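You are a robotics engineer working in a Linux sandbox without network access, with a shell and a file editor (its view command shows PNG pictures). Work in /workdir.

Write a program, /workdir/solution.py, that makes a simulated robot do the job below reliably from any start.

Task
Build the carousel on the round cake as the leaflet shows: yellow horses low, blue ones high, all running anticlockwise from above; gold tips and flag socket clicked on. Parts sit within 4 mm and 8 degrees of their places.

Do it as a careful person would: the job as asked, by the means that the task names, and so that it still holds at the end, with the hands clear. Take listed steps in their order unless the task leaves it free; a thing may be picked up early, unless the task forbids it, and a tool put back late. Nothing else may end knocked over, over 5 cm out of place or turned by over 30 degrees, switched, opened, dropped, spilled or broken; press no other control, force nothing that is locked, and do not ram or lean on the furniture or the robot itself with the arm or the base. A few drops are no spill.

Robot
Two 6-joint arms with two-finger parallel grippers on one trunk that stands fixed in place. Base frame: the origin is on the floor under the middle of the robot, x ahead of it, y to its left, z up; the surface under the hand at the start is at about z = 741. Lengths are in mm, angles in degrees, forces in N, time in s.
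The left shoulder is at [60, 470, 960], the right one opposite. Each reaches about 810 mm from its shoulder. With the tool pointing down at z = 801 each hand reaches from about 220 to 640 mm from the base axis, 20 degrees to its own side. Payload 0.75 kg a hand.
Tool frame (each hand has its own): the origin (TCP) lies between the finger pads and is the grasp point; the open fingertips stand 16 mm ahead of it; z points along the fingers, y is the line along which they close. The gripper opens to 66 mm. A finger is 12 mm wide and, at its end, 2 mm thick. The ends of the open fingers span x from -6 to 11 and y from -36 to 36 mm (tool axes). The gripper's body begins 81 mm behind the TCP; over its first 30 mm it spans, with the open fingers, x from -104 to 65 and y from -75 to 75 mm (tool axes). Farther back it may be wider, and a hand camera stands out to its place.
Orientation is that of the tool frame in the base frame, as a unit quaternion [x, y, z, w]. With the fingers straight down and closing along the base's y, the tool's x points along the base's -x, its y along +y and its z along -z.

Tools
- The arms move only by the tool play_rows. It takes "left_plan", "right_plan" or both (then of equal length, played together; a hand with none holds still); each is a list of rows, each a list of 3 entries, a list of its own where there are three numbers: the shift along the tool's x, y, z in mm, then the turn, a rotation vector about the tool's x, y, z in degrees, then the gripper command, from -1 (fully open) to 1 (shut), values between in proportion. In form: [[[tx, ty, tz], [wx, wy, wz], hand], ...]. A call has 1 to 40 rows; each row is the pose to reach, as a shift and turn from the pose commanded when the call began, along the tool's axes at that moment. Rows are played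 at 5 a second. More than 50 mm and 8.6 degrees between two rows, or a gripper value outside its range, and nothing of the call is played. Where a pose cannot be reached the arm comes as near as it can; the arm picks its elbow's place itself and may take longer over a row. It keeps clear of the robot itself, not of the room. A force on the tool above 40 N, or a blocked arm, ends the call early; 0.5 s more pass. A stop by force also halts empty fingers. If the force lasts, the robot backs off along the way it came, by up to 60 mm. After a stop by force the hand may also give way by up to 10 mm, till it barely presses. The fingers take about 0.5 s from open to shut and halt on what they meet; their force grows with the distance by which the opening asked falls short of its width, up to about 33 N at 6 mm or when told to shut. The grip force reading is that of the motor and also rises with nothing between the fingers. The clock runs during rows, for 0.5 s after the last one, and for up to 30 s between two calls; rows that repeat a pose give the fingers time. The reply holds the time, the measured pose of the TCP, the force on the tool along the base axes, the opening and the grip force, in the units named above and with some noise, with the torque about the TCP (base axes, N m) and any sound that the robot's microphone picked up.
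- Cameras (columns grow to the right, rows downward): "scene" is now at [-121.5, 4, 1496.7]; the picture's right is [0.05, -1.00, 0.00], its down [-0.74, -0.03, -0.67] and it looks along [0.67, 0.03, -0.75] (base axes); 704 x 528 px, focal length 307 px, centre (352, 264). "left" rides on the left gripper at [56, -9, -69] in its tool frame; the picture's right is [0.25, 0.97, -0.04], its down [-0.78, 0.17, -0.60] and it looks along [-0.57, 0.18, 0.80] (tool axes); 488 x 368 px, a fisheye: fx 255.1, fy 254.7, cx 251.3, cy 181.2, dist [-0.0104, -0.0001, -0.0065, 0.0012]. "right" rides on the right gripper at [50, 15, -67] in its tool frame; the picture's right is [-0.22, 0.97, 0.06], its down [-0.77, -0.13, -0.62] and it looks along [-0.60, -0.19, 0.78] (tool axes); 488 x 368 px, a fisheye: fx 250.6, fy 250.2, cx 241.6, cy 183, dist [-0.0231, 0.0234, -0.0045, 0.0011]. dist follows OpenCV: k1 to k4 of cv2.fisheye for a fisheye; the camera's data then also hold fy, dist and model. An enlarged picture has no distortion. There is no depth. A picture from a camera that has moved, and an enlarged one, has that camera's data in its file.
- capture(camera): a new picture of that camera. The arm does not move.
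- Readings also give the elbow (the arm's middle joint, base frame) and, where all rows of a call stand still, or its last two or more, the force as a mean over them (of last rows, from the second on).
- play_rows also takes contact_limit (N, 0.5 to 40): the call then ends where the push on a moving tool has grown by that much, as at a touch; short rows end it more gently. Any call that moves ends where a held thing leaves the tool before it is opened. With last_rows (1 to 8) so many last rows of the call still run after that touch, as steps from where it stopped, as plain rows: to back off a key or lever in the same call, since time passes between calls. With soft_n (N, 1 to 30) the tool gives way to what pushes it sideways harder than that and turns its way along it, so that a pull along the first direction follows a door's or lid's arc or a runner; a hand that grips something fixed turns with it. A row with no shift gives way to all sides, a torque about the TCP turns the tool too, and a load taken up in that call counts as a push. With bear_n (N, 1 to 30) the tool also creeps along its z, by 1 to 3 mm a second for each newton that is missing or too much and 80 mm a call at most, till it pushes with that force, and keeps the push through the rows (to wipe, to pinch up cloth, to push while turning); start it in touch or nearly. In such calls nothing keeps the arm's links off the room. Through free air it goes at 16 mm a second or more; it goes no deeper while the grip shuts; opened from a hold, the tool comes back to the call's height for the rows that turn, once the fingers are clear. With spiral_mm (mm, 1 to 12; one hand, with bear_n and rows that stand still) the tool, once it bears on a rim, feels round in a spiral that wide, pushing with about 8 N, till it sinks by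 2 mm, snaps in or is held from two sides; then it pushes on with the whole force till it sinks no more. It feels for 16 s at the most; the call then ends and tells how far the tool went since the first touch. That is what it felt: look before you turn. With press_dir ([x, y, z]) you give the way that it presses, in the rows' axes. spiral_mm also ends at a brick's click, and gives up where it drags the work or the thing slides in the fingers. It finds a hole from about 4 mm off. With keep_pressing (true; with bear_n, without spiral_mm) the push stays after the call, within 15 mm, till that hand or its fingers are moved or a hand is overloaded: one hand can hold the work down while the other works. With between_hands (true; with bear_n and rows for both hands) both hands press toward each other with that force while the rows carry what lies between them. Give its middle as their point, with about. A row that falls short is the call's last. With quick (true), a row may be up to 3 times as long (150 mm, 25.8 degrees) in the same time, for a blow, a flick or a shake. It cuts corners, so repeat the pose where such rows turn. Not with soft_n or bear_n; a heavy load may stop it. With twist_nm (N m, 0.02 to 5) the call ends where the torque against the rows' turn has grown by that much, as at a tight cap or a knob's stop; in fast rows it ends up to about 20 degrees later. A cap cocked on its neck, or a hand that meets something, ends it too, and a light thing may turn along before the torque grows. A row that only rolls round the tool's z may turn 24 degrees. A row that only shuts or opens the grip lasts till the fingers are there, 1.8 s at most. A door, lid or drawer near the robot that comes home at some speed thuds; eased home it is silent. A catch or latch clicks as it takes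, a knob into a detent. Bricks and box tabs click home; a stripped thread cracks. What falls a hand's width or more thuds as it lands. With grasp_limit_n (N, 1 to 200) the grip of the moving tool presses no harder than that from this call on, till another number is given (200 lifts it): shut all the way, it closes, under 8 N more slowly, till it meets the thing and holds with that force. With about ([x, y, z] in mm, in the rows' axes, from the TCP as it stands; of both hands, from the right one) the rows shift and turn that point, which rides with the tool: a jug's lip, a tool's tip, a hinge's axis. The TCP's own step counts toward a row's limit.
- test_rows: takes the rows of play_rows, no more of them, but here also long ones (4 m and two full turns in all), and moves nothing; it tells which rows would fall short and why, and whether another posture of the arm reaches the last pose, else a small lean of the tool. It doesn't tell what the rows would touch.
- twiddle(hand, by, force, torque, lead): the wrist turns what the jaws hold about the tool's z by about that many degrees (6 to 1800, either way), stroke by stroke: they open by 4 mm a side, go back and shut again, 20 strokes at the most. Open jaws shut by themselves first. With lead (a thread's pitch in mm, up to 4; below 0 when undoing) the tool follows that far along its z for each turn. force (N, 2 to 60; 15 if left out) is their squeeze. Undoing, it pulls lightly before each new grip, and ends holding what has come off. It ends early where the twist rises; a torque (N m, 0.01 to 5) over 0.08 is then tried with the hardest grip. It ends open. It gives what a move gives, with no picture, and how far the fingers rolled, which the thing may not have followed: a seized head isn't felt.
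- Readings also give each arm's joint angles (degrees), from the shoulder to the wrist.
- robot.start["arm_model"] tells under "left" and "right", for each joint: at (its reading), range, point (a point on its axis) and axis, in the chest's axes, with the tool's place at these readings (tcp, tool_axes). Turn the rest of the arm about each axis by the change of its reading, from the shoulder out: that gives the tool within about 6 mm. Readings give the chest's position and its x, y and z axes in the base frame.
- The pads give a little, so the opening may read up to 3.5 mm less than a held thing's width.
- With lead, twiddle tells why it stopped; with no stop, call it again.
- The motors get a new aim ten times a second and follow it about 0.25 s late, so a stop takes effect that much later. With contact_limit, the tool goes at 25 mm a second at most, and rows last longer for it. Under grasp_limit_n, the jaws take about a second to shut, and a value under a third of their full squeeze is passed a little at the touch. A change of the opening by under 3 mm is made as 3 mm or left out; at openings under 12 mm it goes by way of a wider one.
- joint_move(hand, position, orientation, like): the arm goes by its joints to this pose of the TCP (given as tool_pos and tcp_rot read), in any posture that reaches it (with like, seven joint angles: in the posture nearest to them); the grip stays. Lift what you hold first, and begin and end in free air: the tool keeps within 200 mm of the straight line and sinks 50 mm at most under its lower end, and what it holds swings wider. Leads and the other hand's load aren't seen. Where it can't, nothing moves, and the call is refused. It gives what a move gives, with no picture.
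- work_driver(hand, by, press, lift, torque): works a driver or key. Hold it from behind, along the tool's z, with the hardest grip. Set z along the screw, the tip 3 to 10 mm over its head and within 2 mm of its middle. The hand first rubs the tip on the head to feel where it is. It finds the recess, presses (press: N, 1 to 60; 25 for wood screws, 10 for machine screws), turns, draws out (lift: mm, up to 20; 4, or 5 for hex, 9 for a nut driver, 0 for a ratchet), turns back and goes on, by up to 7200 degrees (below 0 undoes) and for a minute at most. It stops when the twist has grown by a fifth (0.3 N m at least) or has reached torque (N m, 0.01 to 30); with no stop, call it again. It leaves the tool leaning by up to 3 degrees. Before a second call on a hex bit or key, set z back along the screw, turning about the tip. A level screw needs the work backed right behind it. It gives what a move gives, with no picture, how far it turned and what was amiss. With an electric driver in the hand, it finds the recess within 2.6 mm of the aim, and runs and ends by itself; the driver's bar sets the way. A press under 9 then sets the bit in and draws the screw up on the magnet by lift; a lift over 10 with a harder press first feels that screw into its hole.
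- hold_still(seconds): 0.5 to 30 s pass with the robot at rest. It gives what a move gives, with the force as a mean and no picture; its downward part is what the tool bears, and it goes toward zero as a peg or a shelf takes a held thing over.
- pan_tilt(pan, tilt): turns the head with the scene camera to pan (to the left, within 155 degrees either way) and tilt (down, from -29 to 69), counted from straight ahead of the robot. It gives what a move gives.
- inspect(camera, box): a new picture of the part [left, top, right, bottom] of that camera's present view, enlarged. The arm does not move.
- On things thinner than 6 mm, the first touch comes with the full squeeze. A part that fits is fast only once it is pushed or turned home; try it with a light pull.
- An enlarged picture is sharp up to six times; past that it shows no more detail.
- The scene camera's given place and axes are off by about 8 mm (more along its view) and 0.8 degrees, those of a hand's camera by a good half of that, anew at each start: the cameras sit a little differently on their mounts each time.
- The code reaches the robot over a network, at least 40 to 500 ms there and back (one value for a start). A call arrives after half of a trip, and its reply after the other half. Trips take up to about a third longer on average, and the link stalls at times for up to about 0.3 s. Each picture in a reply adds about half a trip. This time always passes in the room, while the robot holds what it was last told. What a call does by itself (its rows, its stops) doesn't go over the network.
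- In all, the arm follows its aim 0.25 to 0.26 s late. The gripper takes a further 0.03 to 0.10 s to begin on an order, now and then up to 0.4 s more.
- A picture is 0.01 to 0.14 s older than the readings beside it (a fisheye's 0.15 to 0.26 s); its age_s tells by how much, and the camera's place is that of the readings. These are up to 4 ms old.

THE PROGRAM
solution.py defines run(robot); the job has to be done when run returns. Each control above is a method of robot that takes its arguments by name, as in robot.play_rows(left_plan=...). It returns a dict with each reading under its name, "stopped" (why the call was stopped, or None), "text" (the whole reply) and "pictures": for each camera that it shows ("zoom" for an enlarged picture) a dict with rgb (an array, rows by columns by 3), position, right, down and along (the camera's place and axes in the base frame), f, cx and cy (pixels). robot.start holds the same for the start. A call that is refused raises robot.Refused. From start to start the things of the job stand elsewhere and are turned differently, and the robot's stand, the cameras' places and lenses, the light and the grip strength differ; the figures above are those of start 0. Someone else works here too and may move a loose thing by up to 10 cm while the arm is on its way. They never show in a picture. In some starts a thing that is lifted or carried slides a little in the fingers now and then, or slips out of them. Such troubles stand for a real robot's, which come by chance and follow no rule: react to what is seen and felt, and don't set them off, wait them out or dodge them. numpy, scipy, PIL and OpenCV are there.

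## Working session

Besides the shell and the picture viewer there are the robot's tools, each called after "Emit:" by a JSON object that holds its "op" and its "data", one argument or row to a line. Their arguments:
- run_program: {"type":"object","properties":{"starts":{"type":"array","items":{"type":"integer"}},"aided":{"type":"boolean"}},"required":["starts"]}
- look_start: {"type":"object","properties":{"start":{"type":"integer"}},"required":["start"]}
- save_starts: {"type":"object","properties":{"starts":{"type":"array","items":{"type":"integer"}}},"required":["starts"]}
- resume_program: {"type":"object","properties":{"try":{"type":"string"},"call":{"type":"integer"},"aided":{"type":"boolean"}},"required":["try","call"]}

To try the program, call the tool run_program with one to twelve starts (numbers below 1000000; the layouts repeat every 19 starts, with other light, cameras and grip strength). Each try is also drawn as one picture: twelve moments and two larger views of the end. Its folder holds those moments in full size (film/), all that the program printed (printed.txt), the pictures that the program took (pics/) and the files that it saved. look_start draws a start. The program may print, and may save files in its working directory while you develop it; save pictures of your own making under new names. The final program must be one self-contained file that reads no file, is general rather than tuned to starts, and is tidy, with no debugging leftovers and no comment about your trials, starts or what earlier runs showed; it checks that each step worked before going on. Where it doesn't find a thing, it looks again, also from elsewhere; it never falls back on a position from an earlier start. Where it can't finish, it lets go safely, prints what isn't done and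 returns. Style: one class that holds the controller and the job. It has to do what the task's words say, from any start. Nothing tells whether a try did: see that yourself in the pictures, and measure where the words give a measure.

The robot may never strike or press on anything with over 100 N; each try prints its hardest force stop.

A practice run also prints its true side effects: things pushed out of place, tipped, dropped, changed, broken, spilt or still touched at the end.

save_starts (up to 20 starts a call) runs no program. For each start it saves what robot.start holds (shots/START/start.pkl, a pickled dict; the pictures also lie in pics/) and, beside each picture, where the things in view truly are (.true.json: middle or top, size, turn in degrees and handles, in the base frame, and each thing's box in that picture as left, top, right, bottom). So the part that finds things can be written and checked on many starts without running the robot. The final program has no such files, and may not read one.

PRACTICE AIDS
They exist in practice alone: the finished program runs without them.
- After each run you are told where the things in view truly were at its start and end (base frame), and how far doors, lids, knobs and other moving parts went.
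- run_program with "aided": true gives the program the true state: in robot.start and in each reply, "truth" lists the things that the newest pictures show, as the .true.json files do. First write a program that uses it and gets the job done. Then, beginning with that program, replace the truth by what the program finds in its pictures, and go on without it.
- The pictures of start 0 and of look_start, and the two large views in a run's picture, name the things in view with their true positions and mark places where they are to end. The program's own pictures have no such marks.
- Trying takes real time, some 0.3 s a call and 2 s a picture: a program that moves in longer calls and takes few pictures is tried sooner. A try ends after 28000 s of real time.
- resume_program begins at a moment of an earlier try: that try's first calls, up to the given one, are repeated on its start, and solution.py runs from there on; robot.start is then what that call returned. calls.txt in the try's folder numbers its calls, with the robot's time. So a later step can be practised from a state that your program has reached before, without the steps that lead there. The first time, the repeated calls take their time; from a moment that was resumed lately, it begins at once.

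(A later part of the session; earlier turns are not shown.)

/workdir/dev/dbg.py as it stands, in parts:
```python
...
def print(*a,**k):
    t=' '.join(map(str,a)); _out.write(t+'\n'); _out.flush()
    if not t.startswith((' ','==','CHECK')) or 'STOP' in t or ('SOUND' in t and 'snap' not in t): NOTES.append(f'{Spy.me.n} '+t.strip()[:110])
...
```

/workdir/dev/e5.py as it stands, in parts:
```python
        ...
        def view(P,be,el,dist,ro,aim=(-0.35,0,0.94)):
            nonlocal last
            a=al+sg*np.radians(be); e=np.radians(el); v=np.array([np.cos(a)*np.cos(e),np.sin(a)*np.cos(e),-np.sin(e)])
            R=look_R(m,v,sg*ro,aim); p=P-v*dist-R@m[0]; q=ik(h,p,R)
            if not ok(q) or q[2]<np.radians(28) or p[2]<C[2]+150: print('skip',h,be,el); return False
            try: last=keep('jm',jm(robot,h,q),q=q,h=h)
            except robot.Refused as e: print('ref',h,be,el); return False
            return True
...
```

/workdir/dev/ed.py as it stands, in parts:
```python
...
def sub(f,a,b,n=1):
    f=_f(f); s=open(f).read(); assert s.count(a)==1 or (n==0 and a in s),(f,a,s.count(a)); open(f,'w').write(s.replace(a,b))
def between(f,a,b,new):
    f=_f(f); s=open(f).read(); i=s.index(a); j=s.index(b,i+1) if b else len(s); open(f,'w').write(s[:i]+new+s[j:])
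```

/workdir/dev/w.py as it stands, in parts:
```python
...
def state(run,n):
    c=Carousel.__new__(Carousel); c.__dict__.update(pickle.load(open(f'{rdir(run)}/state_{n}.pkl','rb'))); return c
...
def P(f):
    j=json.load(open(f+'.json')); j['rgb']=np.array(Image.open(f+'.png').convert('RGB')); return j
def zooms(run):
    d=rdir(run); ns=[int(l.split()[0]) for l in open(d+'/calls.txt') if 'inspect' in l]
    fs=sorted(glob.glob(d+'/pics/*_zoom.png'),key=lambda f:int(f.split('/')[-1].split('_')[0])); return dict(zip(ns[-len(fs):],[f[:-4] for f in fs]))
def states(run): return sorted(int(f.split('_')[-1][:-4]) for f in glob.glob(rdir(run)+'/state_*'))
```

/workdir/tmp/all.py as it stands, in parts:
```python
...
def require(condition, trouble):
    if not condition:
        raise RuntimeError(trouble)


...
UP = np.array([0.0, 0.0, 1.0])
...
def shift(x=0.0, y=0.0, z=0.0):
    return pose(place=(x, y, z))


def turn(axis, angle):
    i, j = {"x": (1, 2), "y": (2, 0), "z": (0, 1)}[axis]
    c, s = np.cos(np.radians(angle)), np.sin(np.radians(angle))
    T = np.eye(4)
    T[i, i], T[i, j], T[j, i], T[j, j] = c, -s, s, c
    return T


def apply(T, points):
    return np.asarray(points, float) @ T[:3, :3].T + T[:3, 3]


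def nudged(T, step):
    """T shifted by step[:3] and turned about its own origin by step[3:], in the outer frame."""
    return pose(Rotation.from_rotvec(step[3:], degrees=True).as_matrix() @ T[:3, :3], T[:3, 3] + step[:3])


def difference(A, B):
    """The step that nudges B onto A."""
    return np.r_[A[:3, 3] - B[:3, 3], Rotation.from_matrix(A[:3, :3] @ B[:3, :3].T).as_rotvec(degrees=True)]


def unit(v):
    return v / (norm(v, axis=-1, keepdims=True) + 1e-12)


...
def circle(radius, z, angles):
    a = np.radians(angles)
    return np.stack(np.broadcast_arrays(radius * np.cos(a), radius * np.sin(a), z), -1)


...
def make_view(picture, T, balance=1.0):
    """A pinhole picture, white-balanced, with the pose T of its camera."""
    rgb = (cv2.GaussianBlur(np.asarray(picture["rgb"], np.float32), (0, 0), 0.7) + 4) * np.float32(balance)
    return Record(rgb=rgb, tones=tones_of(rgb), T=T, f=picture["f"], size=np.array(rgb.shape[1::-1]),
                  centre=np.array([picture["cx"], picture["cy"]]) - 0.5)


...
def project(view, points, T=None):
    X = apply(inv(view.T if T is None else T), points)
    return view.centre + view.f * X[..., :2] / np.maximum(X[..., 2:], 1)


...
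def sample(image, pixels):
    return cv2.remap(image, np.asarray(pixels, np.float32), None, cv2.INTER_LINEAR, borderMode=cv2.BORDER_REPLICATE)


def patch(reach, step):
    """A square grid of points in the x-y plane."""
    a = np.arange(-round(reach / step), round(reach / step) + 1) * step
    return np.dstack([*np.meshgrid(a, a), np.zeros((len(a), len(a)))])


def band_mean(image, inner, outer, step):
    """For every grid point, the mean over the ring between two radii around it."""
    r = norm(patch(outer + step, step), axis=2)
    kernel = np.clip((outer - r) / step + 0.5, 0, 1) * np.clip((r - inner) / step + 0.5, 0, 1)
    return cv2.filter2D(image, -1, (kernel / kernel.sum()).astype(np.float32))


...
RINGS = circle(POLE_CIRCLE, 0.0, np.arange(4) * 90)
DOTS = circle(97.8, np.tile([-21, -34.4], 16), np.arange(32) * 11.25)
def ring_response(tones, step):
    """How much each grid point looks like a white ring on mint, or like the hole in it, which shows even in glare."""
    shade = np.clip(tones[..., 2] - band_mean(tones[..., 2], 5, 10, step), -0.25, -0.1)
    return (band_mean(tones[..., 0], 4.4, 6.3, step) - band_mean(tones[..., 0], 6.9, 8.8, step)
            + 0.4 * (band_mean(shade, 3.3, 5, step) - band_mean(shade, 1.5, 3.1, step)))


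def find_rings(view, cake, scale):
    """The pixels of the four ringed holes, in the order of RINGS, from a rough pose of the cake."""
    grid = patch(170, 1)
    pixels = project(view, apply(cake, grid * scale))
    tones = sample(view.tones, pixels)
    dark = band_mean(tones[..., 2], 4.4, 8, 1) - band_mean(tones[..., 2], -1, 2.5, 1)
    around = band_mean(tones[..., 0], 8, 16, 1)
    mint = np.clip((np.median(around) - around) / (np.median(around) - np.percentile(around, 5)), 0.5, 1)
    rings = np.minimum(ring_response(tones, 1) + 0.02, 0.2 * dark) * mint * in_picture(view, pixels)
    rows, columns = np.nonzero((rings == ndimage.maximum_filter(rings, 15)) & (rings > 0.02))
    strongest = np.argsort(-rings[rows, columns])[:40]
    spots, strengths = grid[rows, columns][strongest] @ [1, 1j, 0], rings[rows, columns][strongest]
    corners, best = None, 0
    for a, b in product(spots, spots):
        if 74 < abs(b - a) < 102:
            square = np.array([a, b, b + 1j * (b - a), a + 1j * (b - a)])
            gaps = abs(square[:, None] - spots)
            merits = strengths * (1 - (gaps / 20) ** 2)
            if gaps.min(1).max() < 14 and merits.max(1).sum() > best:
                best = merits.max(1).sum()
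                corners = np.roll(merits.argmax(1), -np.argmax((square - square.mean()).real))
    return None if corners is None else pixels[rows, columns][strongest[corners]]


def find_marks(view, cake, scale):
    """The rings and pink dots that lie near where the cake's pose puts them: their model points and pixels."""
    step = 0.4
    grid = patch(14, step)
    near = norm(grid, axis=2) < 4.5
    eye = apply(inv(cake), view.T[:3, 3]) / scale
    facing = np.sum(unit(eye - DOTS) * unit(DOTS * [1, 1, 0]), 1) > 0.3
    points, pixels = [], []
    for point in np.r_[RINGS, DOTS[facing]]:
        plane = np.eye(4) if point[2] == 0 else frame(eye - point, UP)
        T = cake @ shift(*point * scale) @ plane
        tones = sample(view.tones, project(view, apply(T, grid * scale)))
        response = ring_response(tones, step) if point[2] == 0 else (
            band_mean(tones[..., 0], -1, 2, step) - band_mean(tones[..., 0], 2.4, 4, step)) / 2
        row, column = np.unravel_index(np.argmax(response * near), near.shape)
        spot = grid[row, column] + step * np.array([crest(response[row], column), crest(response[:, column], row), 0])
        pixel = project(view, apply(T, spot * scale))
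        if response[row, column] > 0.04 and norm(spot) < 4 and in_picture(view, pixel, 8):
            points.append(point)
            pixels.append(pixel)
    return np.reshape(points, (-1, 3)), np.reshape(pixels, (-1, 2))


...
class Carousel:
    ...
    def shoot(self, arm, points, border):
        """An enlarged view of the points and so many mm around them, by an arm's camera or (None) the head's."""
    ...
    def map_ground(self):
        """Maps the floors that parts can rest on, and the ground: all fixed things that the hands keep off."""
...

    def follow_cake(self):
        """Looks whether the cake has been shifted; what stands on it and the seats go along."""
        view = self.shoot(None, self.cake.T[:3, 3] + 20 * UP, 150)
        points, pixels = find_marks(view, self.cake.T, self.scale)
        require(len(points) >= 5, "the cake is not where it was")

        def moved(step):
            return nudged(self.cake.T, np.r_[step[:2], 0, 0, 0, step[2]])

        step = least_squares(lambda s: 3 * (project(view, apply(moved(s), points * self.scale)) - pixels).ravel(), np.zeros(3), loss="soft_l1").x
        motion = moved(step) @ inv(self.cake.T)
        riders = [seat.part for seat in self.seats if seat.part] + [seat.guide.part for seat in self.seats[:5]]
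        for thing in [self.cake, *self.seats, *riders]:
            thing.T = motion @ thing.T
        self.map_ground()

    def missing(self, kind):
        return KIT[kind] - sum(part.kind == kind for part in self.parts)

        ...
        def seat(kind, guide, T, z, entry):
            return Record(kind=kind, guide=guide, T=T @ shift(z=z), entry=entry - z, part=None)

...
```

```bash
cd /workdir; cat dev/dbg.py dev/xa.py dev/w.py dev/rep.sh; ls; ls runs 2>/dev/null | tail -20
```

```text
# ======== development wrapper
import pickle, time, traceback
np.set_printoptions(precision=2,suppress=True,linewidth=200)
LOG=[]
import builtins; _out=open('debug.txt','w'); NOTES=[]
def print(*a,**k):
    t=' '.join(map(str,a)); _out.write(t+'\n'); _out.flush()
    if not t.startswith((' ','==','CHECK')) or 'STOP' in t or ('SOUND' in t and 'snap' not in t): NOTES.append(f'{Spy.me.n} '+t.strip()[:110])
def keep(tag,**k):
    if tag=='fit': pickle.dump(k,open('fit_%04d.pkl'%k['n'],'ab'))
    else: LOG.append((tag,k))
def thing(r,name): return [t for t in r['truth'] if name in t['name']]
class Spy:
    def __init__(s,robot): s.r=robot; s.start=robot.start; s.Refused=robot.Refused; s.n=0; s.last=None; Spy.me=s
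    def __getattr__(s,name):
        def f(**k):
            s.n+=1; r=getattr(s.r,name)(**k)
            if r.get('pictures'): s.last=r
            for ln in r['text'].splitlines():
                if any(w in ln.lower() for w in('sound','heard')): print('  SOUND',s.n,ln[:150])
            if r.get('stopped'): print('  STOP',s.n,r['stopped'])
            return r
        return f
def run(robot):
    try:
        if robot.start['t']>1: c=Carousel.__new__(Carousel); c.robot=Spy(robot)
        else: c=Carousel(Spy(robot))
        experiment(c)
    except Exception: print(' '+traceback.format_exc()); print(traceback.format_exc().splitlines()[-1])
    finally: pickle.dump(LOG,open('log.pkl','wb')); open('notes.txt','w').write('\n'.join(NOTES)+'\n'); builtins.print(len(NOTES),'notes')
_mv=make_view
def make_view(picture,T,balance=1.0):
    v=_mv(picture,T,balance); v.raw=dict(jpg=cv2.imencode('.jpg',np.asarray(picture['rgb'],np.uint8),[1,97,7,0x111111])[1],f=picture['f'],cx=picture['cx'],cy=picture['cy']); v.balance=balance; return v
def pv(v): return (v.raw,v.T.copy(),v.balance)

_fo=fit_outlines
def fit_outlines(pairs,freedoms,others,**k):
    if not getattr(Spy,'log',0) or __import__('sys')._getframe(1).f_code.co_name!='observe': return _fo(pairs,freedoms,others,**k)
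    vs={id(v):v for v,_ in pairs}; st=[(v,v.rgb,v.tones) for v in vs.values()]
    for v in vs.values(): v.rgb=v.tones=None
    keep('fit',n=Spy.me.n,blob=pickle.dumps((pairs,freedoms,others,k)))
    for v,a,b in st: v.rgb,v.tones=a,b
    return _fo(pairs,freedoms,others,**k)
def checkpoint(c,tag):
    pickle.dump({k:v for k,v in c.__dict__.items() if k!='robot'},open(f'state_{c.robot.n}.pkl','wb')); print('CHECKPOINT',tag,c.robot.n,c.reply['t'])
def restore(c,run,n):
    c.__dict__.update(pickle.load(open(f'/workdir/runs/{run}/state_{n}.pkl','rb'))); c.robot.n=n; q=[a.T for a in c.arms]; c.take_readings(c.robot.start); print('replay differs',[norm(a.T[:3,3]-T[:3,3]).round(2) for a,T in zip(c.arms,q)])
def truth(c,name,near):
    t=thing(c.robot.last,name); t=t and min(t,key=lambda t:norm(np.array(t['centre'])-near)); return t and (t['centre'],t['tilt'],t['yaw'],t['foot_top_z'])
def mid(c,p): return apply(p.T,(c.skins[p.kind].min(0)+c.skins[p.kind].max(0))/2)
def lean(T): return np.degrees(T[:2,2])

_pl=Carousel.play
def _play(c,arm,commands,**o):
    q0,c0=arm.q,arm.command; r=_pl(c,arm,commands,**o)
    keep('play',n=c.robot.n,h=arm.hand,q0=q0,c0=c0,cmd=np.array(commands),q=arm.q,trim=arm.trim,fr=arm.friction,held=arm.held and arm.held.kind,by=traceback.extract_stack()[-2].name,F=c.reply[arm.hand+'_contact_force'],M=c.reply[arm.hand+'_ft_torque'],w=arm.opening,text=c.reply['text']); return r
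Carousel.play=_play
def refresh(c):
    parts=c.parts; c.build_models(); c.parts=parts; old=c.seats; c.list_seats()
    for a,b in zip(old,c.seats): b.part=a.part
    for p in parts: p.pieces=c.shapes[p.kind]
def after(name):
    def deco(g):
        f=getattr(Carousel,name)
        def w(c,*a,**k):
            t=time.process_time(); r=f(c,*a,**k); c._cpu=time.process_time()-t; g(c,r,*a,**k); return r
        setattr(Carousel,name,w)
    return deco
@after('observe')
def _(c,r,*a): c.qualities=r
@after('choose')
def _(c,r,seat): print('==',c.robot.n,seat.kind,r[1].arm.hand,'cost %.1f'%r[1].cost,'tilt',r[1].hold.tilt,'at',r[0].T[:3,3].round(),'cpu %.1f'%c._cpu)
@after('survey')
def _(c,r,*a):
    m={k:c.missing(k) for k in KIT if c.missing(k)}
    if m or c._cpu>8: print(' survey',c.robot.n,m,'cpu %.1f'%c._cpu)
@after('lose')
def _(c,r,p): print('lose',p.kind,p.T[:3,3].round(),traceback.extract_stack()[-3].name)
@after('adopt')
def _(c,r,cands,most):
    if c.lost:
        for p in sorted(cands,key=lambda p:-p.merit)[:4]: print('spot' if any(p is q for q in c.parts) else '  cand',p.kind,p.T[:3,3].round(),'up %.1f like %.2f q %.2f merit %.2f'%(p.T[2,2],p.likeness,p.quality,p.merit))
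@after('search')
def _(c,r,kind): print('search',kind,'missing',c.missing(kind),'cpu %.1f'%c._cpu)
@after('look_at_part')
def _(c,r,arm,p): print('  p',c.robot.n,p.T[:3,3].round(1),arm.bias.round(1),c.qualities.ravel().round(2))
@after('look_in_hand')
def _(c,r,arm): print(' took' if r else 'UNSEEN',c.robot.n,arm.opening,difference(arm.grasp@arm.hold.T@PAD,PAD).round(1),c.qualities.ravel().round(2))
@after('look_at_joint')
def _(c,r,seat,reach): print('  j',c.robot.n,r.round(1),lean(reach.arm.held.T).round(1),c.qualities.ravel().round(1),difference(reach.arm.grasp@reach.arm.hold.T@PAD,PAD).round(1))
@after('press')
def _(c,r,arm): print('  press',c.robot.n,c.clicked,' '.join('%d,%d,%d@%.1f'%(*k['F'],tool_pose(arm.hand,k['q'])[2,3]%100) for t,k in LOG[-11:] if t=='play' and k['by']=='press'))
@after('check_seat')
def _(c,r,seat): p=seat.part; print('  end',c.robot.n,difference(p.T,seat.T).round(1),c.qualities.ravel().round(1),'truth' in c.robot.last and truth(c,p.kind.split()[-1],mid(c,p)))
@after('correct')
def _(c,r,seat): print('corrected',seat.kind)
@after('review')
def _(c,r):
    for s,q in zip([s for s in c.seats if s.part],c.qualities): print('BAD' if c.sits_badly(s) else '  rev',s.kind,difference(s.part.T,s.T).round(1),q.round(1))
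@after('put_down')
def _(c,r,arm,T): print('  down',c.robot.n,arm.T[:3,3].round())
@after('prepare')
def _(c,r): Spy.log=1; checkpoint(c,'ready')
@after('fill')
def _(c,r,seat):
    if getattr(Spy,'cp',0)!=c.robot.n: Spy.cp=c.robot.n; checkpoint(c,seat.kind)
def judge(c):
    r=c.robot.inspect(camera='scene',box=[200,100,520,340]); T=r.get('truth',[]); C=[t for t in T if 'cake' in t['name']]
    if not C: return
    C=C[0]; o=[]
    for t in T:
        d=np.array(t['centre'])-C['centre']
        if t is not C and norm(d[:2])<110: o.append('%s r%.0f a%.0f z%.0f t%d'%(t['name'].split()[-1][:4],norm(d[:2]),wrapped(bearing(d)-C['yaw']-45,90),d[2],t['tilt'])+(' y%.0f'%wrapped(t['yaw']-C['yaw']-45*('horse' in t['name']),90) if t['name'].split()[-1] in('horse','flag','canopy') else ''))
    print(' JUDGE',' | '.join(o))
_fm=Carousel.find_mount
def _fm2(arm,pairs):
    g=arm.mount; t=time.process_time(); q=_fm(arm,pairs); print(' mount',arm.hand,'%.2f'%q,difference(arm.mount,g).round(1),'cpu %.1f'%(time.process_time()-t))
Carousel.find_mount=staticmethod(_fm2)
@after('solve_calibration')
def _(c,r,sights): print(' calib',len(sights),c.scale,[a.flaws[15:18].round(1) for a in c.arms],c.balance)
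def experiment(c):
    c.build(); judge(c); print('DONE',sum(bool(s.part) for s in c.seats),c.reply['t'])
import os; os.environ["OMP_NUM_THREADS"]=os.environ["OPENBLAS_NUM_THREADS"]="1"
import sys,glob,pickle,cv2,time
from PIL import Image
_s=''.join(open(f).read() for f in sorted(glob.glob('/workdir/src/[a-y]_*.py'))); open('/workdir/tmp/all.py','w').write(_s); exec(compile(_s,'/workdir/tmp/all.py','exec'))
if os.path.exists('/workdir/tmp/a.png') and not os.environ.get('KEEP'):
    try: os.remove('/workdir/tmp/a.png')
    except OSError: pass
np.set_printoptions(precision=2,suppress=True,linewidth=200)
def load(run): return pickle.load(open(sorted(glob.glob(f'/workdir/runs/{run}/log.pkl'))[-1],'rb'))
def old(s): return load(('009' if s<29 else '010')+f'_start{s}')
def pic(r): return list(r['pictures'].values())[0]
def thing(r,name): return [t for t in r['truth'] if name in t['name']]
def grid(ims,out='/workdir/tmp/a.png',cols=3,scale=1.0):
    ims=[Image.fromarray(np.uint8(np.clip(i,0,255))).convert('RGB') for i in ims]
    w=max(i.width for i in ims);h=max(i.height for i in ims)
    M=Image.new('RGB',(w*cols,h*((len(ims)+cols-1)//cols)))
    for k,i in enumerate(ims): M.paste(i,((k%cols)*w,(k//cols)*h))
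    if scale!=1: M=M.resize((int(M.width*scale),int(M.height*scale)),Image.LANCZOS)
    M.save(out)
def qread(r,h):
    q=np.delete(r[h+'_joint angles'],2)*JOINT_SIGN[h]
    T=pose(Rotation.from_quat(r[h+'_tcp_rot']).as_matrix(),r[h+'_tool_pos'])
    W=np.array([1/.3]*3+[1/.07]*3); J=jacobian(h,q)*W[:,None]
    return q+np.linalg.solve(J.T@J+np.eye(6)/.035**2,J.T@(W*difference(T,tool_pose(h,q))))
def draw(view,traces,k=1,gain=None):
    im=view.rgb*(gain or 150/np.percentile(view.rgb,80)); im=cv2.resize(np.uint8(np.clip(im,0,255)),None,fx=k,fy=k,interpolation=cv2.INTER_CUBIC)
    for t in traces:
        if t.view is not view or not len(t.points): continue
        px=project(view,apply(t.body.T,t.points))
        for p,w in zip(px,getattr(t,'weights',np.zeros(len(px)))): cv2.circle(im,tuple(np.int32(((p+.5)*k-.5)*8)),6,(0,255,0) if w>.5 else (255,0,0),-1,cv2.LINE_AA,3)
    return im
def sdist(view,T,pieces,px,Tc=None):
    ds=[]
    for p in pieces:
        c=project(view,apply(T,p.points),Tc); l=cv2.convexHull(c.astype(np.float32),returnPoints=False)[:,0]
        n=unit((c[np.roll(l,-1)]-c[l])[:,::-1]*[1,-1]); ds.append((px@n.T-np.sum(n*c[l],1)).max(1))
    return np.min(ds,0)
def edge_px(t):
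    px=project(t.view,apply(t.body.T,t.points)); return (px-misfit_of(t)[:,None]*t.normals)[t.weights>.5]
def plot(series,w=1400,h=170,tick=.5):
    im=np.full((h,w,3),255,np.uint8); lo=min(np.min(s) for s in series); hi=max(np.max(s) for s in series)+1e-6
    Y=lambda v:h-5-(np.array(v)-lo)/(hi-lo)*(h-10)
    for g in np.arange(np.ceil(lo/tick)*tick,hi,tick): im[int(Y(g))]=215; cv2.putText(im,f'{g:.1f}',(0,int(Y(g))),0,.35,(0,0,0))
    for s,c in zip(series,[(0,0,0),(0,0,255),(255,90,90),(0,160,0)]):
        P=np.int32(np.c_[np.linspace(30,w-5,len(s)),Y(s)]); cv2.polylines(im,[P],False,c,1,cv2.LINE_AA)
        for p in P: cv2.circle(im,tuple(p),2,c,-1)
    im[-1]=0; return im
def rect(v,T,xs,zs,k,facing=True,y=0,tick=5,gain=None):
    if facing:
        e=apply(inv(T),v.T[:3,3]); T=T@turn('z',bearing(e)+90)
    X,Z=np.meshgrid(np.arange(xs[0],xs[1],1/k),np.arange(zs[1],zs[0],-1/k))
    im=sample(v.rgb,project(v,apply(T,np.dstack([X,0*X+y,Z])))); im=np.uint8(np.clip(im*(gain or 170/np.percentile(im,85)),0,255)); o=im.copy()
    for g in range(-200,200,tick):
        u=int(round((g-xs[0])*k)); w=int(round((zs[1]-g)*k))
        if 0<=u<im.shape[1]: o[::3,u]=(0,255,255); cv2.putText(o,str(g),(u+1,10),0,.35,(0,0,255))
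        if 0<=w<im.shape[0]: o[w,::3]=(0,255,255); cv2.putText(o,str(g),(0,w-1),0,.35,(0,0,255))
    return o
def refit(k):
    pairs,fr,ot,kw=pickle.loads(k['blob']); vs=list({id(v):v for v,_ in pairs}.values())
    for v in vs: n=make_view(dict(v.raw,rgb=cv2.imdecode(v.raw['jpg'],1)) if 'jpg' in v.raw else v.raw,v.T,v.balance); v.rgb,v.tones=n.rgb,n.tones
    return vs,pairs,fr,ot,kw
def upright(v,im): return np.rot90(im,2) if v.T[2,1]>0 else im
def rdir(run): return sorted(glob.glob(f'/workdir/runs/*{run}' if 'start' in str(run) else f'/workdir/runs/*_start{run}'))[-1]
def fits(run,sel):
    for n in sel:
        f=f'{rdir(run)}/fit_{n:04d}.pkl'
        if os.path.exists(f): yield pickle.load(open(f,'rb'))
def load(run): return pickle.load(open(rdir(run)+'/log.pkl','rb'))
def state(run,n):
    c=Carousel.__new__(Carousel); c.__dict__.update(pickle.load(open(f'{rdir(run)}/state_{n}.pkl','rb'))); return c
import json
def P(f):
    j=json.load(open(f+'.json')); j['rgb']=np.array(Image.open(f+'.png').convert('RGB')); return j
def zooms(run):
    d=rdir(run); ns=[int(l.split()[0]) for l in open(d+'/calls.txt') if 'inspect' in l]
    fs=sorted(glob.glob(d+'/pics/*_zoom.png'),key=lambda f:int(f.split('/')[-1].split('_')[0])); return dict(zip(ns[-len(fs):],[f[:-4] for f in fs]))
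def states(run): return sorted(int(f.split('_')[-1][:-4]) for f in glob.glob(rdir(run)+'/state_*'))
cd /workdir/runs; date
for d in $1_start*; do echo "--- $d"; cut -c1-110 $d/notes.txt | uniq -f1 | head -${2:-25}; [ -z "$3" ] || grep JUDGE $d/debug.txt | python -c "
import sys,re
for l in sys.stdin:
    o=[]
    for p in l.split('JUDGE')[1].split('|'):
        if not p.strip(): continue
        w=p.split(); d={x[0]:float(x[1:]) for x in w[1:]}
        if w[0] in('flag','cano','tip','sock') or d['t']>3 or abs(d.get('y',0))>3 or (d['r']>20 and abs(d['a'])>2): o.append(p.strip())
    print('   J',len(l.split('|')),' | '.join(o))"; done
__pycache__
dev
pics
runs
shots
solution.py
src
start0
tmp
031_start131
031_start43
031_start44
031_start45
031_start46
031_start49
032_start44
032_start50
032_start51
032_start52
033_start104
033_start105
033_start106
033_start117
033_start38
033_start40
033_start53
033_start54
033_start55
033_start56
```

```bash
cd /workdir; cat dev/ed.py; cat src/f_holds.py; sed -n 1,165p src/a_geom.py; grep -h -B2 -A1 "no free way" runs/03[0-3]*/debug.txt | cut -c1-130 | head -60
```

```text
import os; os.chdir('/workdir/src')
import glob
def _f(f): return glob.glob(f+'_*.py')[0] if len(f)==1 else f
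def sub(f,a,b,n=1):
    f=_f(f); s=open(f).read(); assert s.count(a)==1 or (n==0 and a in s),(f,a,s.count(a)); open(f,'w').write(s.replace(a,b))
def between(f,a,b,new):
    f=_f(f); s=open(f).read(); i=s.index(a); j=s.index(b,i+1) if b else len(s); open(f,'w').write(s[:i]+new+s[j:])


# ---------------------------------------------------------------- how the parts are held, and where they go

PAD, FINGERTIP = shift(2.5, 0, 9), 16
TILTS = (-30, -15, 0, 15, 25, 32, 38, 44, 50, 55, 60, 66)
HORSE_HOLDS = [(x, z, 12.3, (0, 180)) for x, z in ((0, 22), (-10, 21), (12, 24))]
# Where the pads take a part: x, height, its width there, and the azimuths from which the fingers may come.
HOLDS = {"column": [(0, 108, 27, [0])], "pole": [(0, z, 5.7, [0]) for z in (112, 133)],
         "short spacer": [(0, 11, 16.2, [0])], "tall spacer": [(0, 25, 16.2, [0])],
         "yellow horse": HORSE_HOLDS, "blue horse": HORSE_HOLDS, "canopy": [(0, 37, 26.6, range(0, 360, 10))],
         "tip": [(0, 11, 15.1, [0])], "socket": [(0, 26, 17, [0])], "flag": [(0, 45, 4.5, (0, 180))]}
# The same for a part that lies on its side, and how far the fingertips may then reach past that point.
LYING_TILTS = (-75, -60, -45, 45, 60, 75, 90)
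LYING_HORSE_HOLD = (-5, 19, 48, (90, 270), 4)
LYING_HOLDS = {"column": (0, 100, 27, [0], 7), "pole": (0, 95, 5.7, [0], 3), "short spacer": (0, 7, 16.2, [0], 6),
               "tall spacer": (0, 22, 16.2, [0], 6), "yellow horse": LYING_HORSE_HOLD, "blue horse": LYING_HORSE_HOLD,
               "tip": (0, 7, 15.1, [0], 6), "socket": (0, 23, 17, [0], 7), "flag": (2, 43.2, 19, (90, 270), 2.5)}
CLICKED = ("tip", "socket")
SQUEEZE = {"canopy": 4.5, "tip": 40, "socket": 40}
HOVER = 45
HOLE_DEPTH, CANOPY_LEVEL, TIP_DEPTH, FLAG_DEPTH = 33.4, 91.4, 9.0, 13.0


def holds_of(kind, scale):
    """All ways to hold a part, each with the tool's pose in the part's frame."""
    def hold(x, z, width, azimuth, tilt, depth, cost):
        T = shift(x * scale, 0, z * scale) @ turn("z", azimuth) @ turn("y", 180 - tilt) @ shift(-PAD[0, 3], 0, depth - FINGERTIP)
        return Record(T=T, width=width * scale, tilt=tilt, cost=cost + ((tilt - 40) / 25) ** 2 / (1 + cost // 4))

    holds = [hold(x, z, width, azimuth, tilt, FINGERTIP - PAD[2, 3], 0.3 * rank)
             for rank, (x, z, width, azimuths) in enumerate(HOLDS[kind]) for azimuth, tilt in product(azimuths, TILTS)]
    if kind in LYING_HOLDS:
        x, z, width, azimuths, depth = LYING_HOLDS[kind]
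        holds += [hold(x, z, width, azimuth, tilt, depth, 24) for azimuth, tilt in product(azimuths, LYING_TILTS)]
    return holds


def is_upright(T):
    return abs(T[2, 2]) > 0.95


def alike_poses(kind, T, height):
    """The poses in which a part looks the same as in T."""
    either_way_up = kind.split()[-1] in ("pole", "spacer") and not is_upright(T)
    ends = [T] + [T @ shift(z=height) @ turn("x", 180)] * either_way_up
    return [end @ turn("z", yaw) for end in ends for yaw in range(0, 360, 180 if kind == "canopy" else 10 if is_round(kind) else 360)]

"""Builds the carousel on the cake with two soft arms, guided by their cameras."""
from itertools import product
from types import SimpleNamespace as Record

import cv2
import numpy as np
from numpy.linalg import inv, norm
from scipy import ndimage
from scipy.optimize import least_squares, linear_sum_assignment
from scipy.spatial import ConvexHull
from scipy.spatial.distance import cdist
from scipy.spatial.transform import Rotation


def require(condition, trouble):
    if not condition:
        raise RuntimeError(trouble)


def without(things, *left_out):
    return [thing for thing in things if not any(thing is other for other in left_out)]


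# ---------------------------------------------------------------- poses (4 x 4; mm, degrees)

UP = np.array([0.0, 0.0, 1.0])


def pose(axes=np.eye(3), place=(0, 0, 0)):
    T = np.eye(4)
    T[:3, :3], T[:3, 3] = axes, place
    return T


def shift(x=0.0, y=0.0, z=0.0):
    return pose(place=(x, y, z))


def turn(axis, angle):
    i, j = {"x": (1, 2), "y": (2, 0), "z": (0, 1)}[axis]
    c, s = np.cos(np.radians(angle)), np.sin(np.radians(angle))
    T = np.eye(4)
    T[i, i], T[i, j], T[j, i], T[j, j] = c, -s, s, c
    return T


def apply(T, points):
    return np.asarray(points, float) @ T[:3, :3].T + T[:3, 3]


def nudged(T, step):
    """T shifted by step[:3] and turned about its own origin by step[3:], in the outer frame."""
    return pose(Rotation.from_rotvec(step[3:], degrees=True).as_matrix() @ T[:3, :3], T[:3, 3] + step[:3])


def difference(A, B):
    """The step that nudges B onto A."""
    return np.r_[A[:3, 3] - B[:3, 3], Rotation.from_matrix(A[:3, :3] @ B[:3, :3].T).as_rotvec(degrees=True)]


def unit(v):
    return v / (norm(v, axis=-1, keepdims=True) + 1e-12)


def frame(z, x):
    """The rotation whose z axis is z and whose x axis is nearest to x."""
    z = unit(np.asarray(z, float))
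    y = unit(np.cross(z, x))
    return pose(np.column_stack([np.cross(y, z), y, z]))


def bearing(v):
    return np.degrees(np.arctan2(v[1], v[0]))


def wrapped(angle, period=360):
    return (angle + period / 2) % period - period / 2


def circle(radius, z, angles):
    a = np.radians(angles)
    return np.stack(np.broadcast_arrays(radius * np.cos(a), radius * np.sin(a), z), -1)


# ---------------------------------------------------------------- the arms

HANDS = ("left", "right")
SHOULDER = {"left": np.array([60, 470, 960.0]), "right": np.array([60, -470, 960.0])}
JOINT_SIGN = {"left": np.array([-1, 1, 1, -1, 1, -1.0]), "right": np.ones(6)}
UPPER_ARM, FOREARM, WRIST_TO_TCP, ELBOW_BEND, WRIST_REACH = 305.85, 300.0, 199.75, 11.227, 602.0
JOINT_LOW = np.array([-120, -85, 24, -165, 10, -170])
JOINT_HIGH = np.array([120, 67, 165, 165, 121, 170])
FRICTION = np.array([0.27, 0.58, 0.62, 0.24, 0.17, 0.37])
STIFFNESS = np.radians([70, 228, 235, 50, 95, 10])  # N m per degree
PARKED = np.array([0, -35, 110, 0, 100, 0.0])


def links(hand, q):
    """The frames at the shoulder, the elbow, the wrist and the TCP."""
    shoulder = shift(*SHOULDER[hand]) @ turn("z", q[0])
    elbow = shoulder @ turn("y", q[1] + ELBOW_BEND) @ shift(z=UPPER_ARM) @ turn("y", q[2] - ELBOW_BEND)
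    wrist = elbow @ shift(z=FOREARM) @ turn("z", q[3])
    return shoulder, elbow, wrist, wrist @ turn("y", q[4]) @ shift(z=WRIST_TO_TCP) @ turn("z", q[5])


def tool_pose(hand, q):
    return links(hand, q)[3]


def jacobian(hand, q):
    """The tool's step for one degree of each joint."""
    shoulder, elbow, wrist, tool = links(hand, q)
    joints = [(shoulder, 2), (shoulder, 1), (elbow, 1), (wrist, 2), (wrist, 1), (tool, 2)]
    axes = np.array([T[:3, i] for T, i in joints])
    levers = np.array([tool[:3, 3] - T[:3, 3] for T, _ in joints])
    return np.c_[np.radians(np.cross(axes, levers)), axes].T


def joints_for(hand, T):
    """The joint angles for a tool pose; beyond its reach the arm is stretched out."""
    w = T[:3, 3] - T[:3, 2] * WRIST_TO_TCP - SHOULDER[hand]
    fold = np.arccos(np.clip((w @ w - UPPER_ARM ** 2 - FOREARM ** 2) / (2 * UPPER_ARM * FOREARM), -1, 1))
    lean = np.arctan2(np.hypot(w[0], w[1]), w[2]) - np.arctan2(FOREARM * np.sin(fold), UPPER_ARM + FOREARM * np.cos(fold))
    M = (turn("z", bearing(w)) @ turn("y", np.degrees(lean + fold))).T @ T
    wrist = np.arctan2(M[1, 2], M[0, 2]), np.arccos(np.clip(M[2, 2], -1, 1)), np.arctan2(M[2, 1], -M[2, 0])
    return np.degrees([np.arctan2(w[1], w[0]), lean, fold, *wrist]) + [0, -ELBOW_BEND, ELBOW_BEND, 0, 0, 0]


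def within_reach(hand, T):
    """The pose T, drawn in toward the shoulder as far as the arm's length needs."""
    w = T[:3, 3] - T[:3, 2] * WRIST_TO_TCP - SHOULDER[hand]
    excess = norm(w[:2]) - np.sqrt(max(WRIST_REACH ** 2 - w[2] ** 2, 0))
    return shift(*-max(excess, 0) * unit(w[:2])) @ T


def joint_room(q):
    """How many degrees the tightest joint is from the end of its working range; those of a stretched elbow count half."""
    return min(((q - JOINT_LOW) * [1, 1, 0.5, 1, 1, 1]).min(), (JOINT_HIGH - q).min())


def sag(hand, q):
    """How far the arm's own weight turns each joint beyond its command."""
    shoulder, elbow, wrist, tool = links(hand, q)
    out = shoulder[:3, 0]
    upper, fore, tip = np.sin(np.radians(q[1] + ELBOW_BEND)), elbow[:3, 2] @ out, tool[:3, 2] @ out
    moment = np.cross(tool[:3, 2] - 0.2 * tool[:3, 0], -UP)
    return np.array([0, 0.85 * upper + 0.6 * fore + 0.25 * tip, 0.55 * fore + 0.33 * tip,
                     0.6 * moment @ wrist[:3, 2], 0.5 * moment @ wrist[:3, 1], 0])


# What parts the readings from the truth: joint offsets, joint gains, flex, lean of the base, set of the hand.
FLAW_SPREAD = np.r_[1, 0.7, 0.7, 2, 1.2, 2, [0.3] * 6, 0.1, 0.3, 0.3, [0.7] * 3, [0.3] * 3]


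def true_pose(hand, q, flaws):
    bent = q + flaws[:6] + flaws[6:12] * np.radians(q - [0, 0, 90, 0, 70, 0]) + flaws[12] * sag(hand, q)
    base = shift(*SHOULDER[hand]) @ turn("x", flaws[13]) @ turn("y", flaws[14]) @ shift(*-SHOULDER[hand])
    return base @ tool_pose(hand, bent) @ nudged(np.eye(4), flaws[15:])


JOINT_PLAY = np.array([0.1, 0.08, 0.08, 0.25, 0.08, 0.25])
# Views of the cake for the calibration: swing from the line of the shoulder, dip, distance, roll.
CALIBRATION_VIEWS = [(0, 45, 380, 0), (0, 35, 450, 0), (-25, 40, 420, -50), (-25, 48, 370, 40), (0, 50, 340, 110), (25, 45, 370, 60),
                     (25, 40, 400, -30), (0, 50, 340, -90), (-30, 45, 290, 0), (0, 42, 240, 0), (30, 45, 290, 0)]

  p 1383 [ 376.9 -122.3  745.4] [-0.7  0.3  2.4  0.1 -0.1  0. ] [1.]
 took 1388 14.2 [ 0.7  0.2  0.5  0.5  1.7 -0. ] [1.]
tip: the left arm found no free way
 took 1397 14.2 [ 3.4  0.2  2.6 -0.8 -1.   0.7] [0.99]
--
  p 706 [314.9 189.2 771.3] [-0.2 -0.2  0.1 -0.   0.1  0. ] [1.]
 took 711 11.7 [ 0.4 -0.3  1.  -1.3 -0.  -0.4] [0.99]
blue horse: the right arm found no free way
 took 718 11.7 [ 0.3 -0.3  1.2 -1.3  0.3 -0.2] [0.97]
--
  p 422 [342.3 100.  739.2] [-0.  -0.3 -0.1 -0.  -0.  -0. ] [0.85]
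 took 427 16.0 [-1.1 -0.2  3.9 -0.3  9.3  0.4] [0.88]
short spacer: the right arm found no free way
 took 431 16.0 [-2.8 -0.5  7.5 -0.4  6.3  1. ] [0.94]
--
  p 961 [ 375.6 -164.7  756.1] [-0.4  0.1  2.1 -0.   0.1 -0. ] [0.74]
 took 966 14.6 [-1.   0.1  0.3 -0.2  3.3  0.3] [0.79]
tip: the left arm found no free way
 took 969 14.6 [-1.2  0.3  0.3  0.   2.6  0.1] [0.81]
--
  p 780 [ 361.4 -175.   767.3] [-0.   0.3  1.3 -0.  -0.1 -0. ] [0.93]
 took 788 13.9 [-0.3  0.3 -0.2 -0.1 -2.5  0.7] [0.81]
tip: the left arm found no free way
 took 791 13.9 [-0.6  0.6  0.5 -0.3 -3.6  1.1] [0.81]
--
  p 422 [574.9 376.8 774.4] [-0.3  0.7  1.9 -0.3 -0.1  0. ] [0.69]
 took 426 15.5 [-0.4  0.1 -0.8  0.   1.3 -0.2] [0.88]
short spacer: the left arm found no free way
 took 429 15.5 [-0.2  0.1 -1.1  0.   1.4 -0.2] [0.91]
--
  p 656 [376.3 -70.5 749. ] [-0.2 -0.4  1.   0.3  0.2  0. ] [0.91]
 took 660 11.8 [-0.6  0.  -1.1  0.7  0.3  0.8] [1.]
blue horse: the right arm found no free way
 took 663 11.8 [-0.6  0.  -1.2  0.7  0.3  0.8] [1.]
```

```bash
cd /workdir/dev; cat > e1.py <<'EOF'
from ed import *
sub('b','''def find_rings(view, cake, scale):''','''def dot_response(tones, step):
    return (band_mean(tones[..., 0], -1, 2, step) - band_mean(tones[..., 0], 2.4, 4, step)) / 2


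def facing_dots(view, cake, scale):
    eye = apply(inv(cake), view.T[:3, 3]) / scale
    return DOTS[np.sum(unit(eye - DOTS) * unit(DOTS * [1, 1, 0]), 1) > 0.3]


def seek_marks(view, cake, scale):
    """The pose of a cake that has been pushed aside: where its marks show best against the gaps between them."""
    grid, best = patch(230, 1), Record(merit=-np.inf)
    responses = {}
    for z in {0, *DOTS[:, 2]}:
        tones = sample(view.tones, project(view, apply(cake, (grid + z * UP) * scale)))
        responses[z] = np.clip(dot_response(tones, 1) if z else ring_response(tones, 1), 0, 0.05)

    def total(points):
        return sum(cv2.getRectSubPix(responses[z], (251, 251), (230 + x, 230 + y)) for x, y, z in points)

    for yaw in np.arange(-45, 45, 0.75):
        marks = apply(turn("z", yaw), np.r_[RINGS, facing_dots(view, cake @ turn("z", yaw), scale)])
        _, merit, _, place = cv2.minMaxLoc(total(marks) - total(apply(turn("z", 11.25), marks)) - abs(yaw) / 1000)
        if merit > best.merit:
            best = Record(merit=merit, T=cake @ shift(*(np.array(place) - 125) * scale) @ turn("z", yaw))
    return best.T


def find_rings(view, cake, scale):''')
sub('b','''    facing = np.sum(unit(eye - DOTS) * unit(DOTS * [1, 1, 0]), 1) > 0.3
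''','')
sub('b','np.r_[RINGS, DOTS[facing]]','np.r_[RINGS, facing_dots(view, cake, scale)]')
sub('b','''ring_response(tones, step) if point[2] == 0 else (
            band_mean(tones[..., 0], -1, 2, step) - band_mean(tones[..., 0], 2.4, 4, step)) / 2''','dot_response(tones, step) if point[2] else ring_response(tones, step)')
EOF
python e1.py; cat > k13.py <<'EOF'
from w import *
rng=np.random.default_rng(0)
for run in sys.argv[1:]:
    Z=zooms(run); out=[]
    for n in states(run)[::2]:
        c=state(run,n)
        k=next((k for k in sorted(Z) if k>n and P(Z[k])['rgb'].shape[1]>600),None)
        if k is None: continue
        p=P(Z[k]); v=make_view(p,c.scene_camera,c.balance['scene'])
        pts,px=find_marks(v,c.cake.T,c.scale)
        s=.62; q=dict(p,rgb=cv2.resize(p['rgb'],None,fx=s,fy=s,interpolation=cv2.INTER_LINEAR),f=p['f']*s,cx=p['cx']*s,cy=p['cy']*s)
        v2=make_view(q,c.scene_camera,c.balance['scene'])
        T0=nudged(c.cake.T,np.r_[rng.uniform(-70,70,2),0,0,0,rng.uniform(-5,5)])
        t=time.time(); T=seek_marks(v2,T0,c.scale); t=time.time()-t
        d=difference(T,c.cake.T); out.append('%d:%.1f,%.1f'%(len(pts),norm(d[:2]),d[5]))
    print(run,' '.join(out),'%.1f s'%t)
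EOF
python k13.py 104 105 106 117 38 40 53 131 43
```

```text
104 13:0.7,-0.8 13:0.5,-0.4 13:0.8,0.4 13:0.9,-0.5 13:0.3,0.8 13:2.0,0.4 13:0.1,-0.2 13:0.9,0.7 11:0.8,-0.3 12:0.4,0.8 12:1.3,0.1 12:0.8,-0.4 0.2 s
105 14:0.7,-0.2 14:0.8,-1.0 13:1.1,0.4 13:0.4,0.5 14:1.3,-0.1 14:1.0,-1.4 13:1.1,0.3 13:0.8,0.8 13:1.5,-1.1 13:1.8,-0.5 13:1.8,-1.3 13:0.5,-0.2 0.1 s
106 12:0.7,-0.0 12:1.2,-0.3 12:0.5,0.3 12:0.5,0.6 12:1.3,-0.1 12:1.4,-0.7 12:0.7,-0.4 12:1.2,0.1 11:1.0,0.9 11:0.4,0.3 10:2.0,1.4 8:0.6,-0.2 0.1 s
117 13:0.7,0.4 0.1 s
38 14:1.0,-1.1 14:0.9,0.5 14:0.5,-0.6 14:1.5,-1.3 14:1.6,-0.3 14:1.6,-0.8 14:0.4,0.5 14:1.3,0.1 13:0.2,0.5 13:0.9,0.5 13:0.6,-0.5 13:0.2,-0.1 0.2 s
40 12:0.7,0.3 12:0.8,-1.2 12:1.0,-0.2 12:0.2,0.6 12:1.6,-0.7 12:0.3,0.5 12:0.8,0.6 12:0.9,-0.1 10:0.8,-0.9 10:2.7,21.2 10:1.8,21.2 10:1.9,21.2 0.1 s
53 14:0.2,-0.3 14:1.2,0.6 13:1.1,0.3 14:0.0,0.3 14:1.2,-0.3 14:1.3,-0.3 14:0.7,0.7 14:1.1,0.9 13:0.9,-22.3 13:1.4,-22.4 13:1.4,1.2 12:0.8,0.4 0.2 s
131 13:0.4,0.0 13:0.6,-0.8 13:0.6,-0.4 13:1.1,-0.9 13:1.1,-0.1 13:1.4,0.7 13:0.9,0.4 13:0.8,0.0 12:0.6,0.3 12:0.5,0.2 12:0.1,0.5 12:0.3,-0.1 0.1 s
43 13:0.2,0.4 13:0.7,-0.0 13:1.3,-0.5 13:0.2,0.4 13:0.3,0.3 13:0.5,0.1 13:0.1,0.3 13:0.5,0.3 13:1.4,-0.5 13:1.1,-0.1 13:0.9,0.4 10:0.9,-0.3 0.2 s
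```

```bash
cd /workdir/dev; cat > e1.py <<'EOF'
from ed import *
sub('b','- abs(yaw) / 1000)','- 0.11 * (abs(yaw) > 11.25))')
between('o','    def follow_cake(self):','    def missing(','''    def measure_cake(self, rough):
        """The cake's pose near a rough one, and how many of its marks bear that out."""
        view = self.shoot(None, rough[:3, 3] + 20 * UP, 150)
        points, pixels = find_marks(view, rough, self.scale)

        def moved(step):
            return nudged(rough, np.r_[step[:2], 0, 0, 0, step[2]])

        def misfit(step):
            return project(view, apply(moved(step), points * self.scale)) - pixels

        step = least_squares(lambda s: np.r_[3 * misfit(s).ravel(), s / 10], np.zeros(3), loss="soft_l1").x
        return Record(T=moved(step), count=np.sum(norm(misfit(step), axis=1) < 1))

    def follow_cake(self):
        """Looks whether the cake has been shifted; what stands on it and the seats go along."""
        found = self.measure_cake(self.cake.T)
        if found.count < 9:
            rough = seek_marks(self.shoot(None, self.cake.T[:3, 3], 240), self.cake.T, self.scale)
            found = max(found, self.measure_cake(rough), key=lambda cake: cake.count)
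        require(found.count >= 5, "the cake is not where it was")
        motion = found.T @ inv(self.cake.T)
        riders = [seat.part for seat in self.seats if seat.part] + [seat.guide.part for seat in self.seats[:5]]
        for thing in [self.cake, *self.seats, *riders]:
            thing.T = motion @ thing.T
        self.map_ground()

''')
EOF
python e1.py; cat > k13.py <<'EOF'
from w import *
rng=np.random.default_rng(0)
for run in sys.argv[1:]:
    Z=zooms(run); out=[]; fal=[]
    for n in states(run)[::2]:
        c=state(run,n)
        k=next((k for k in sorted(Z) if k>n and P(Z[k])['rgb'].shape[1]>600),None)
        if k is None: continue
        p=P(Z[k]); v=make_view(p,c.scene_camera,c.balance['scene']); c.shoot=lambda *a:v
        m=c.measure_cake(c.cake.T)
        fal+=[c.measure_cake(nudged(c.cake.T,np.r_[circle(rng.uniform(6,45),0,rng.choice([90,-90])+rng.normal()*20),0,0,0])).count for _ in range(6)]
        s=.62; q=dict(p,rgb=cv2.resize(p['rgb'],None,fx=s,fy=s,interpolation=cv2.INTER_LINEAR),f=p['f']*s,cx=p['cx']*s,cy=p['cy']*s)
        v2=make_view(q,c.scene_camera,c.balance['scene'])
        T0=nudged(c.cake.T,np.r_[rng.uniform(-70,70,2),0,0,0,rng.uniform(-5,5) if n>states(run)[0] else 30])
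        m2=c.measure_cake(seek_marks(v2,T0,c.scale))
        d=difference(m2.T,m.T); out.append('%d/%d'%(m.count,m2.count)+(':%.1f,%.1f'%(norm(d[:2]),d[5]) if norm(d)>.2 else ''))
    print(run,' '.join(out),np.bincount(fal))
EOF
python k13.py 104 105 106 117 38 40 53 131 43
```

```text
104 13/13 13/13 13/13 12/12 10/10:0.3,0.2 9/9:0.4,0.2 9/9 9/9 10/10:0.2,-0.1 9/9 9/9 10/10 [15 48  9]
105 14/14 14/14 13/13 13/13 12/12 11/11 11/11 11/11 10/9 10/9 10/9 12/12 [18 44 10]
106 12/12 12/12 12/13 11/11 9/9 10/10 10/10 10/10 8/8 8/8:0.2,-0.1 8/9:0.3,0.2 8/8 [26 41  5]
117 13/13 [3 3]
38 14/14 14/14 14/14 13/13 11/11 10/10 11/11 11/11 13/13 11/11 12/12 13/13 [25 37 10]
40 12/12 12/12 12/12 11/11 10/10 8/8 8/9 8/9 9/9 8/8 8/8 9/9 [29 31 11  1]
53 14/14 14/14 13/13 13/13 11/11 11/11 11/11 11/11 10/10 11/11 10/10 11/11 [19 45  8]
131 13/13 13/13 13/13 13/13 11/10 9/9 9/9 9/8 9/9 9/9 9/8 10/10 [23 41  7  1]
43 13/13 13/13 13/13 12/12 11/11 11/11 10/11 11/11 10/10 9/9 10/10 7/8 [20 34 18]
```

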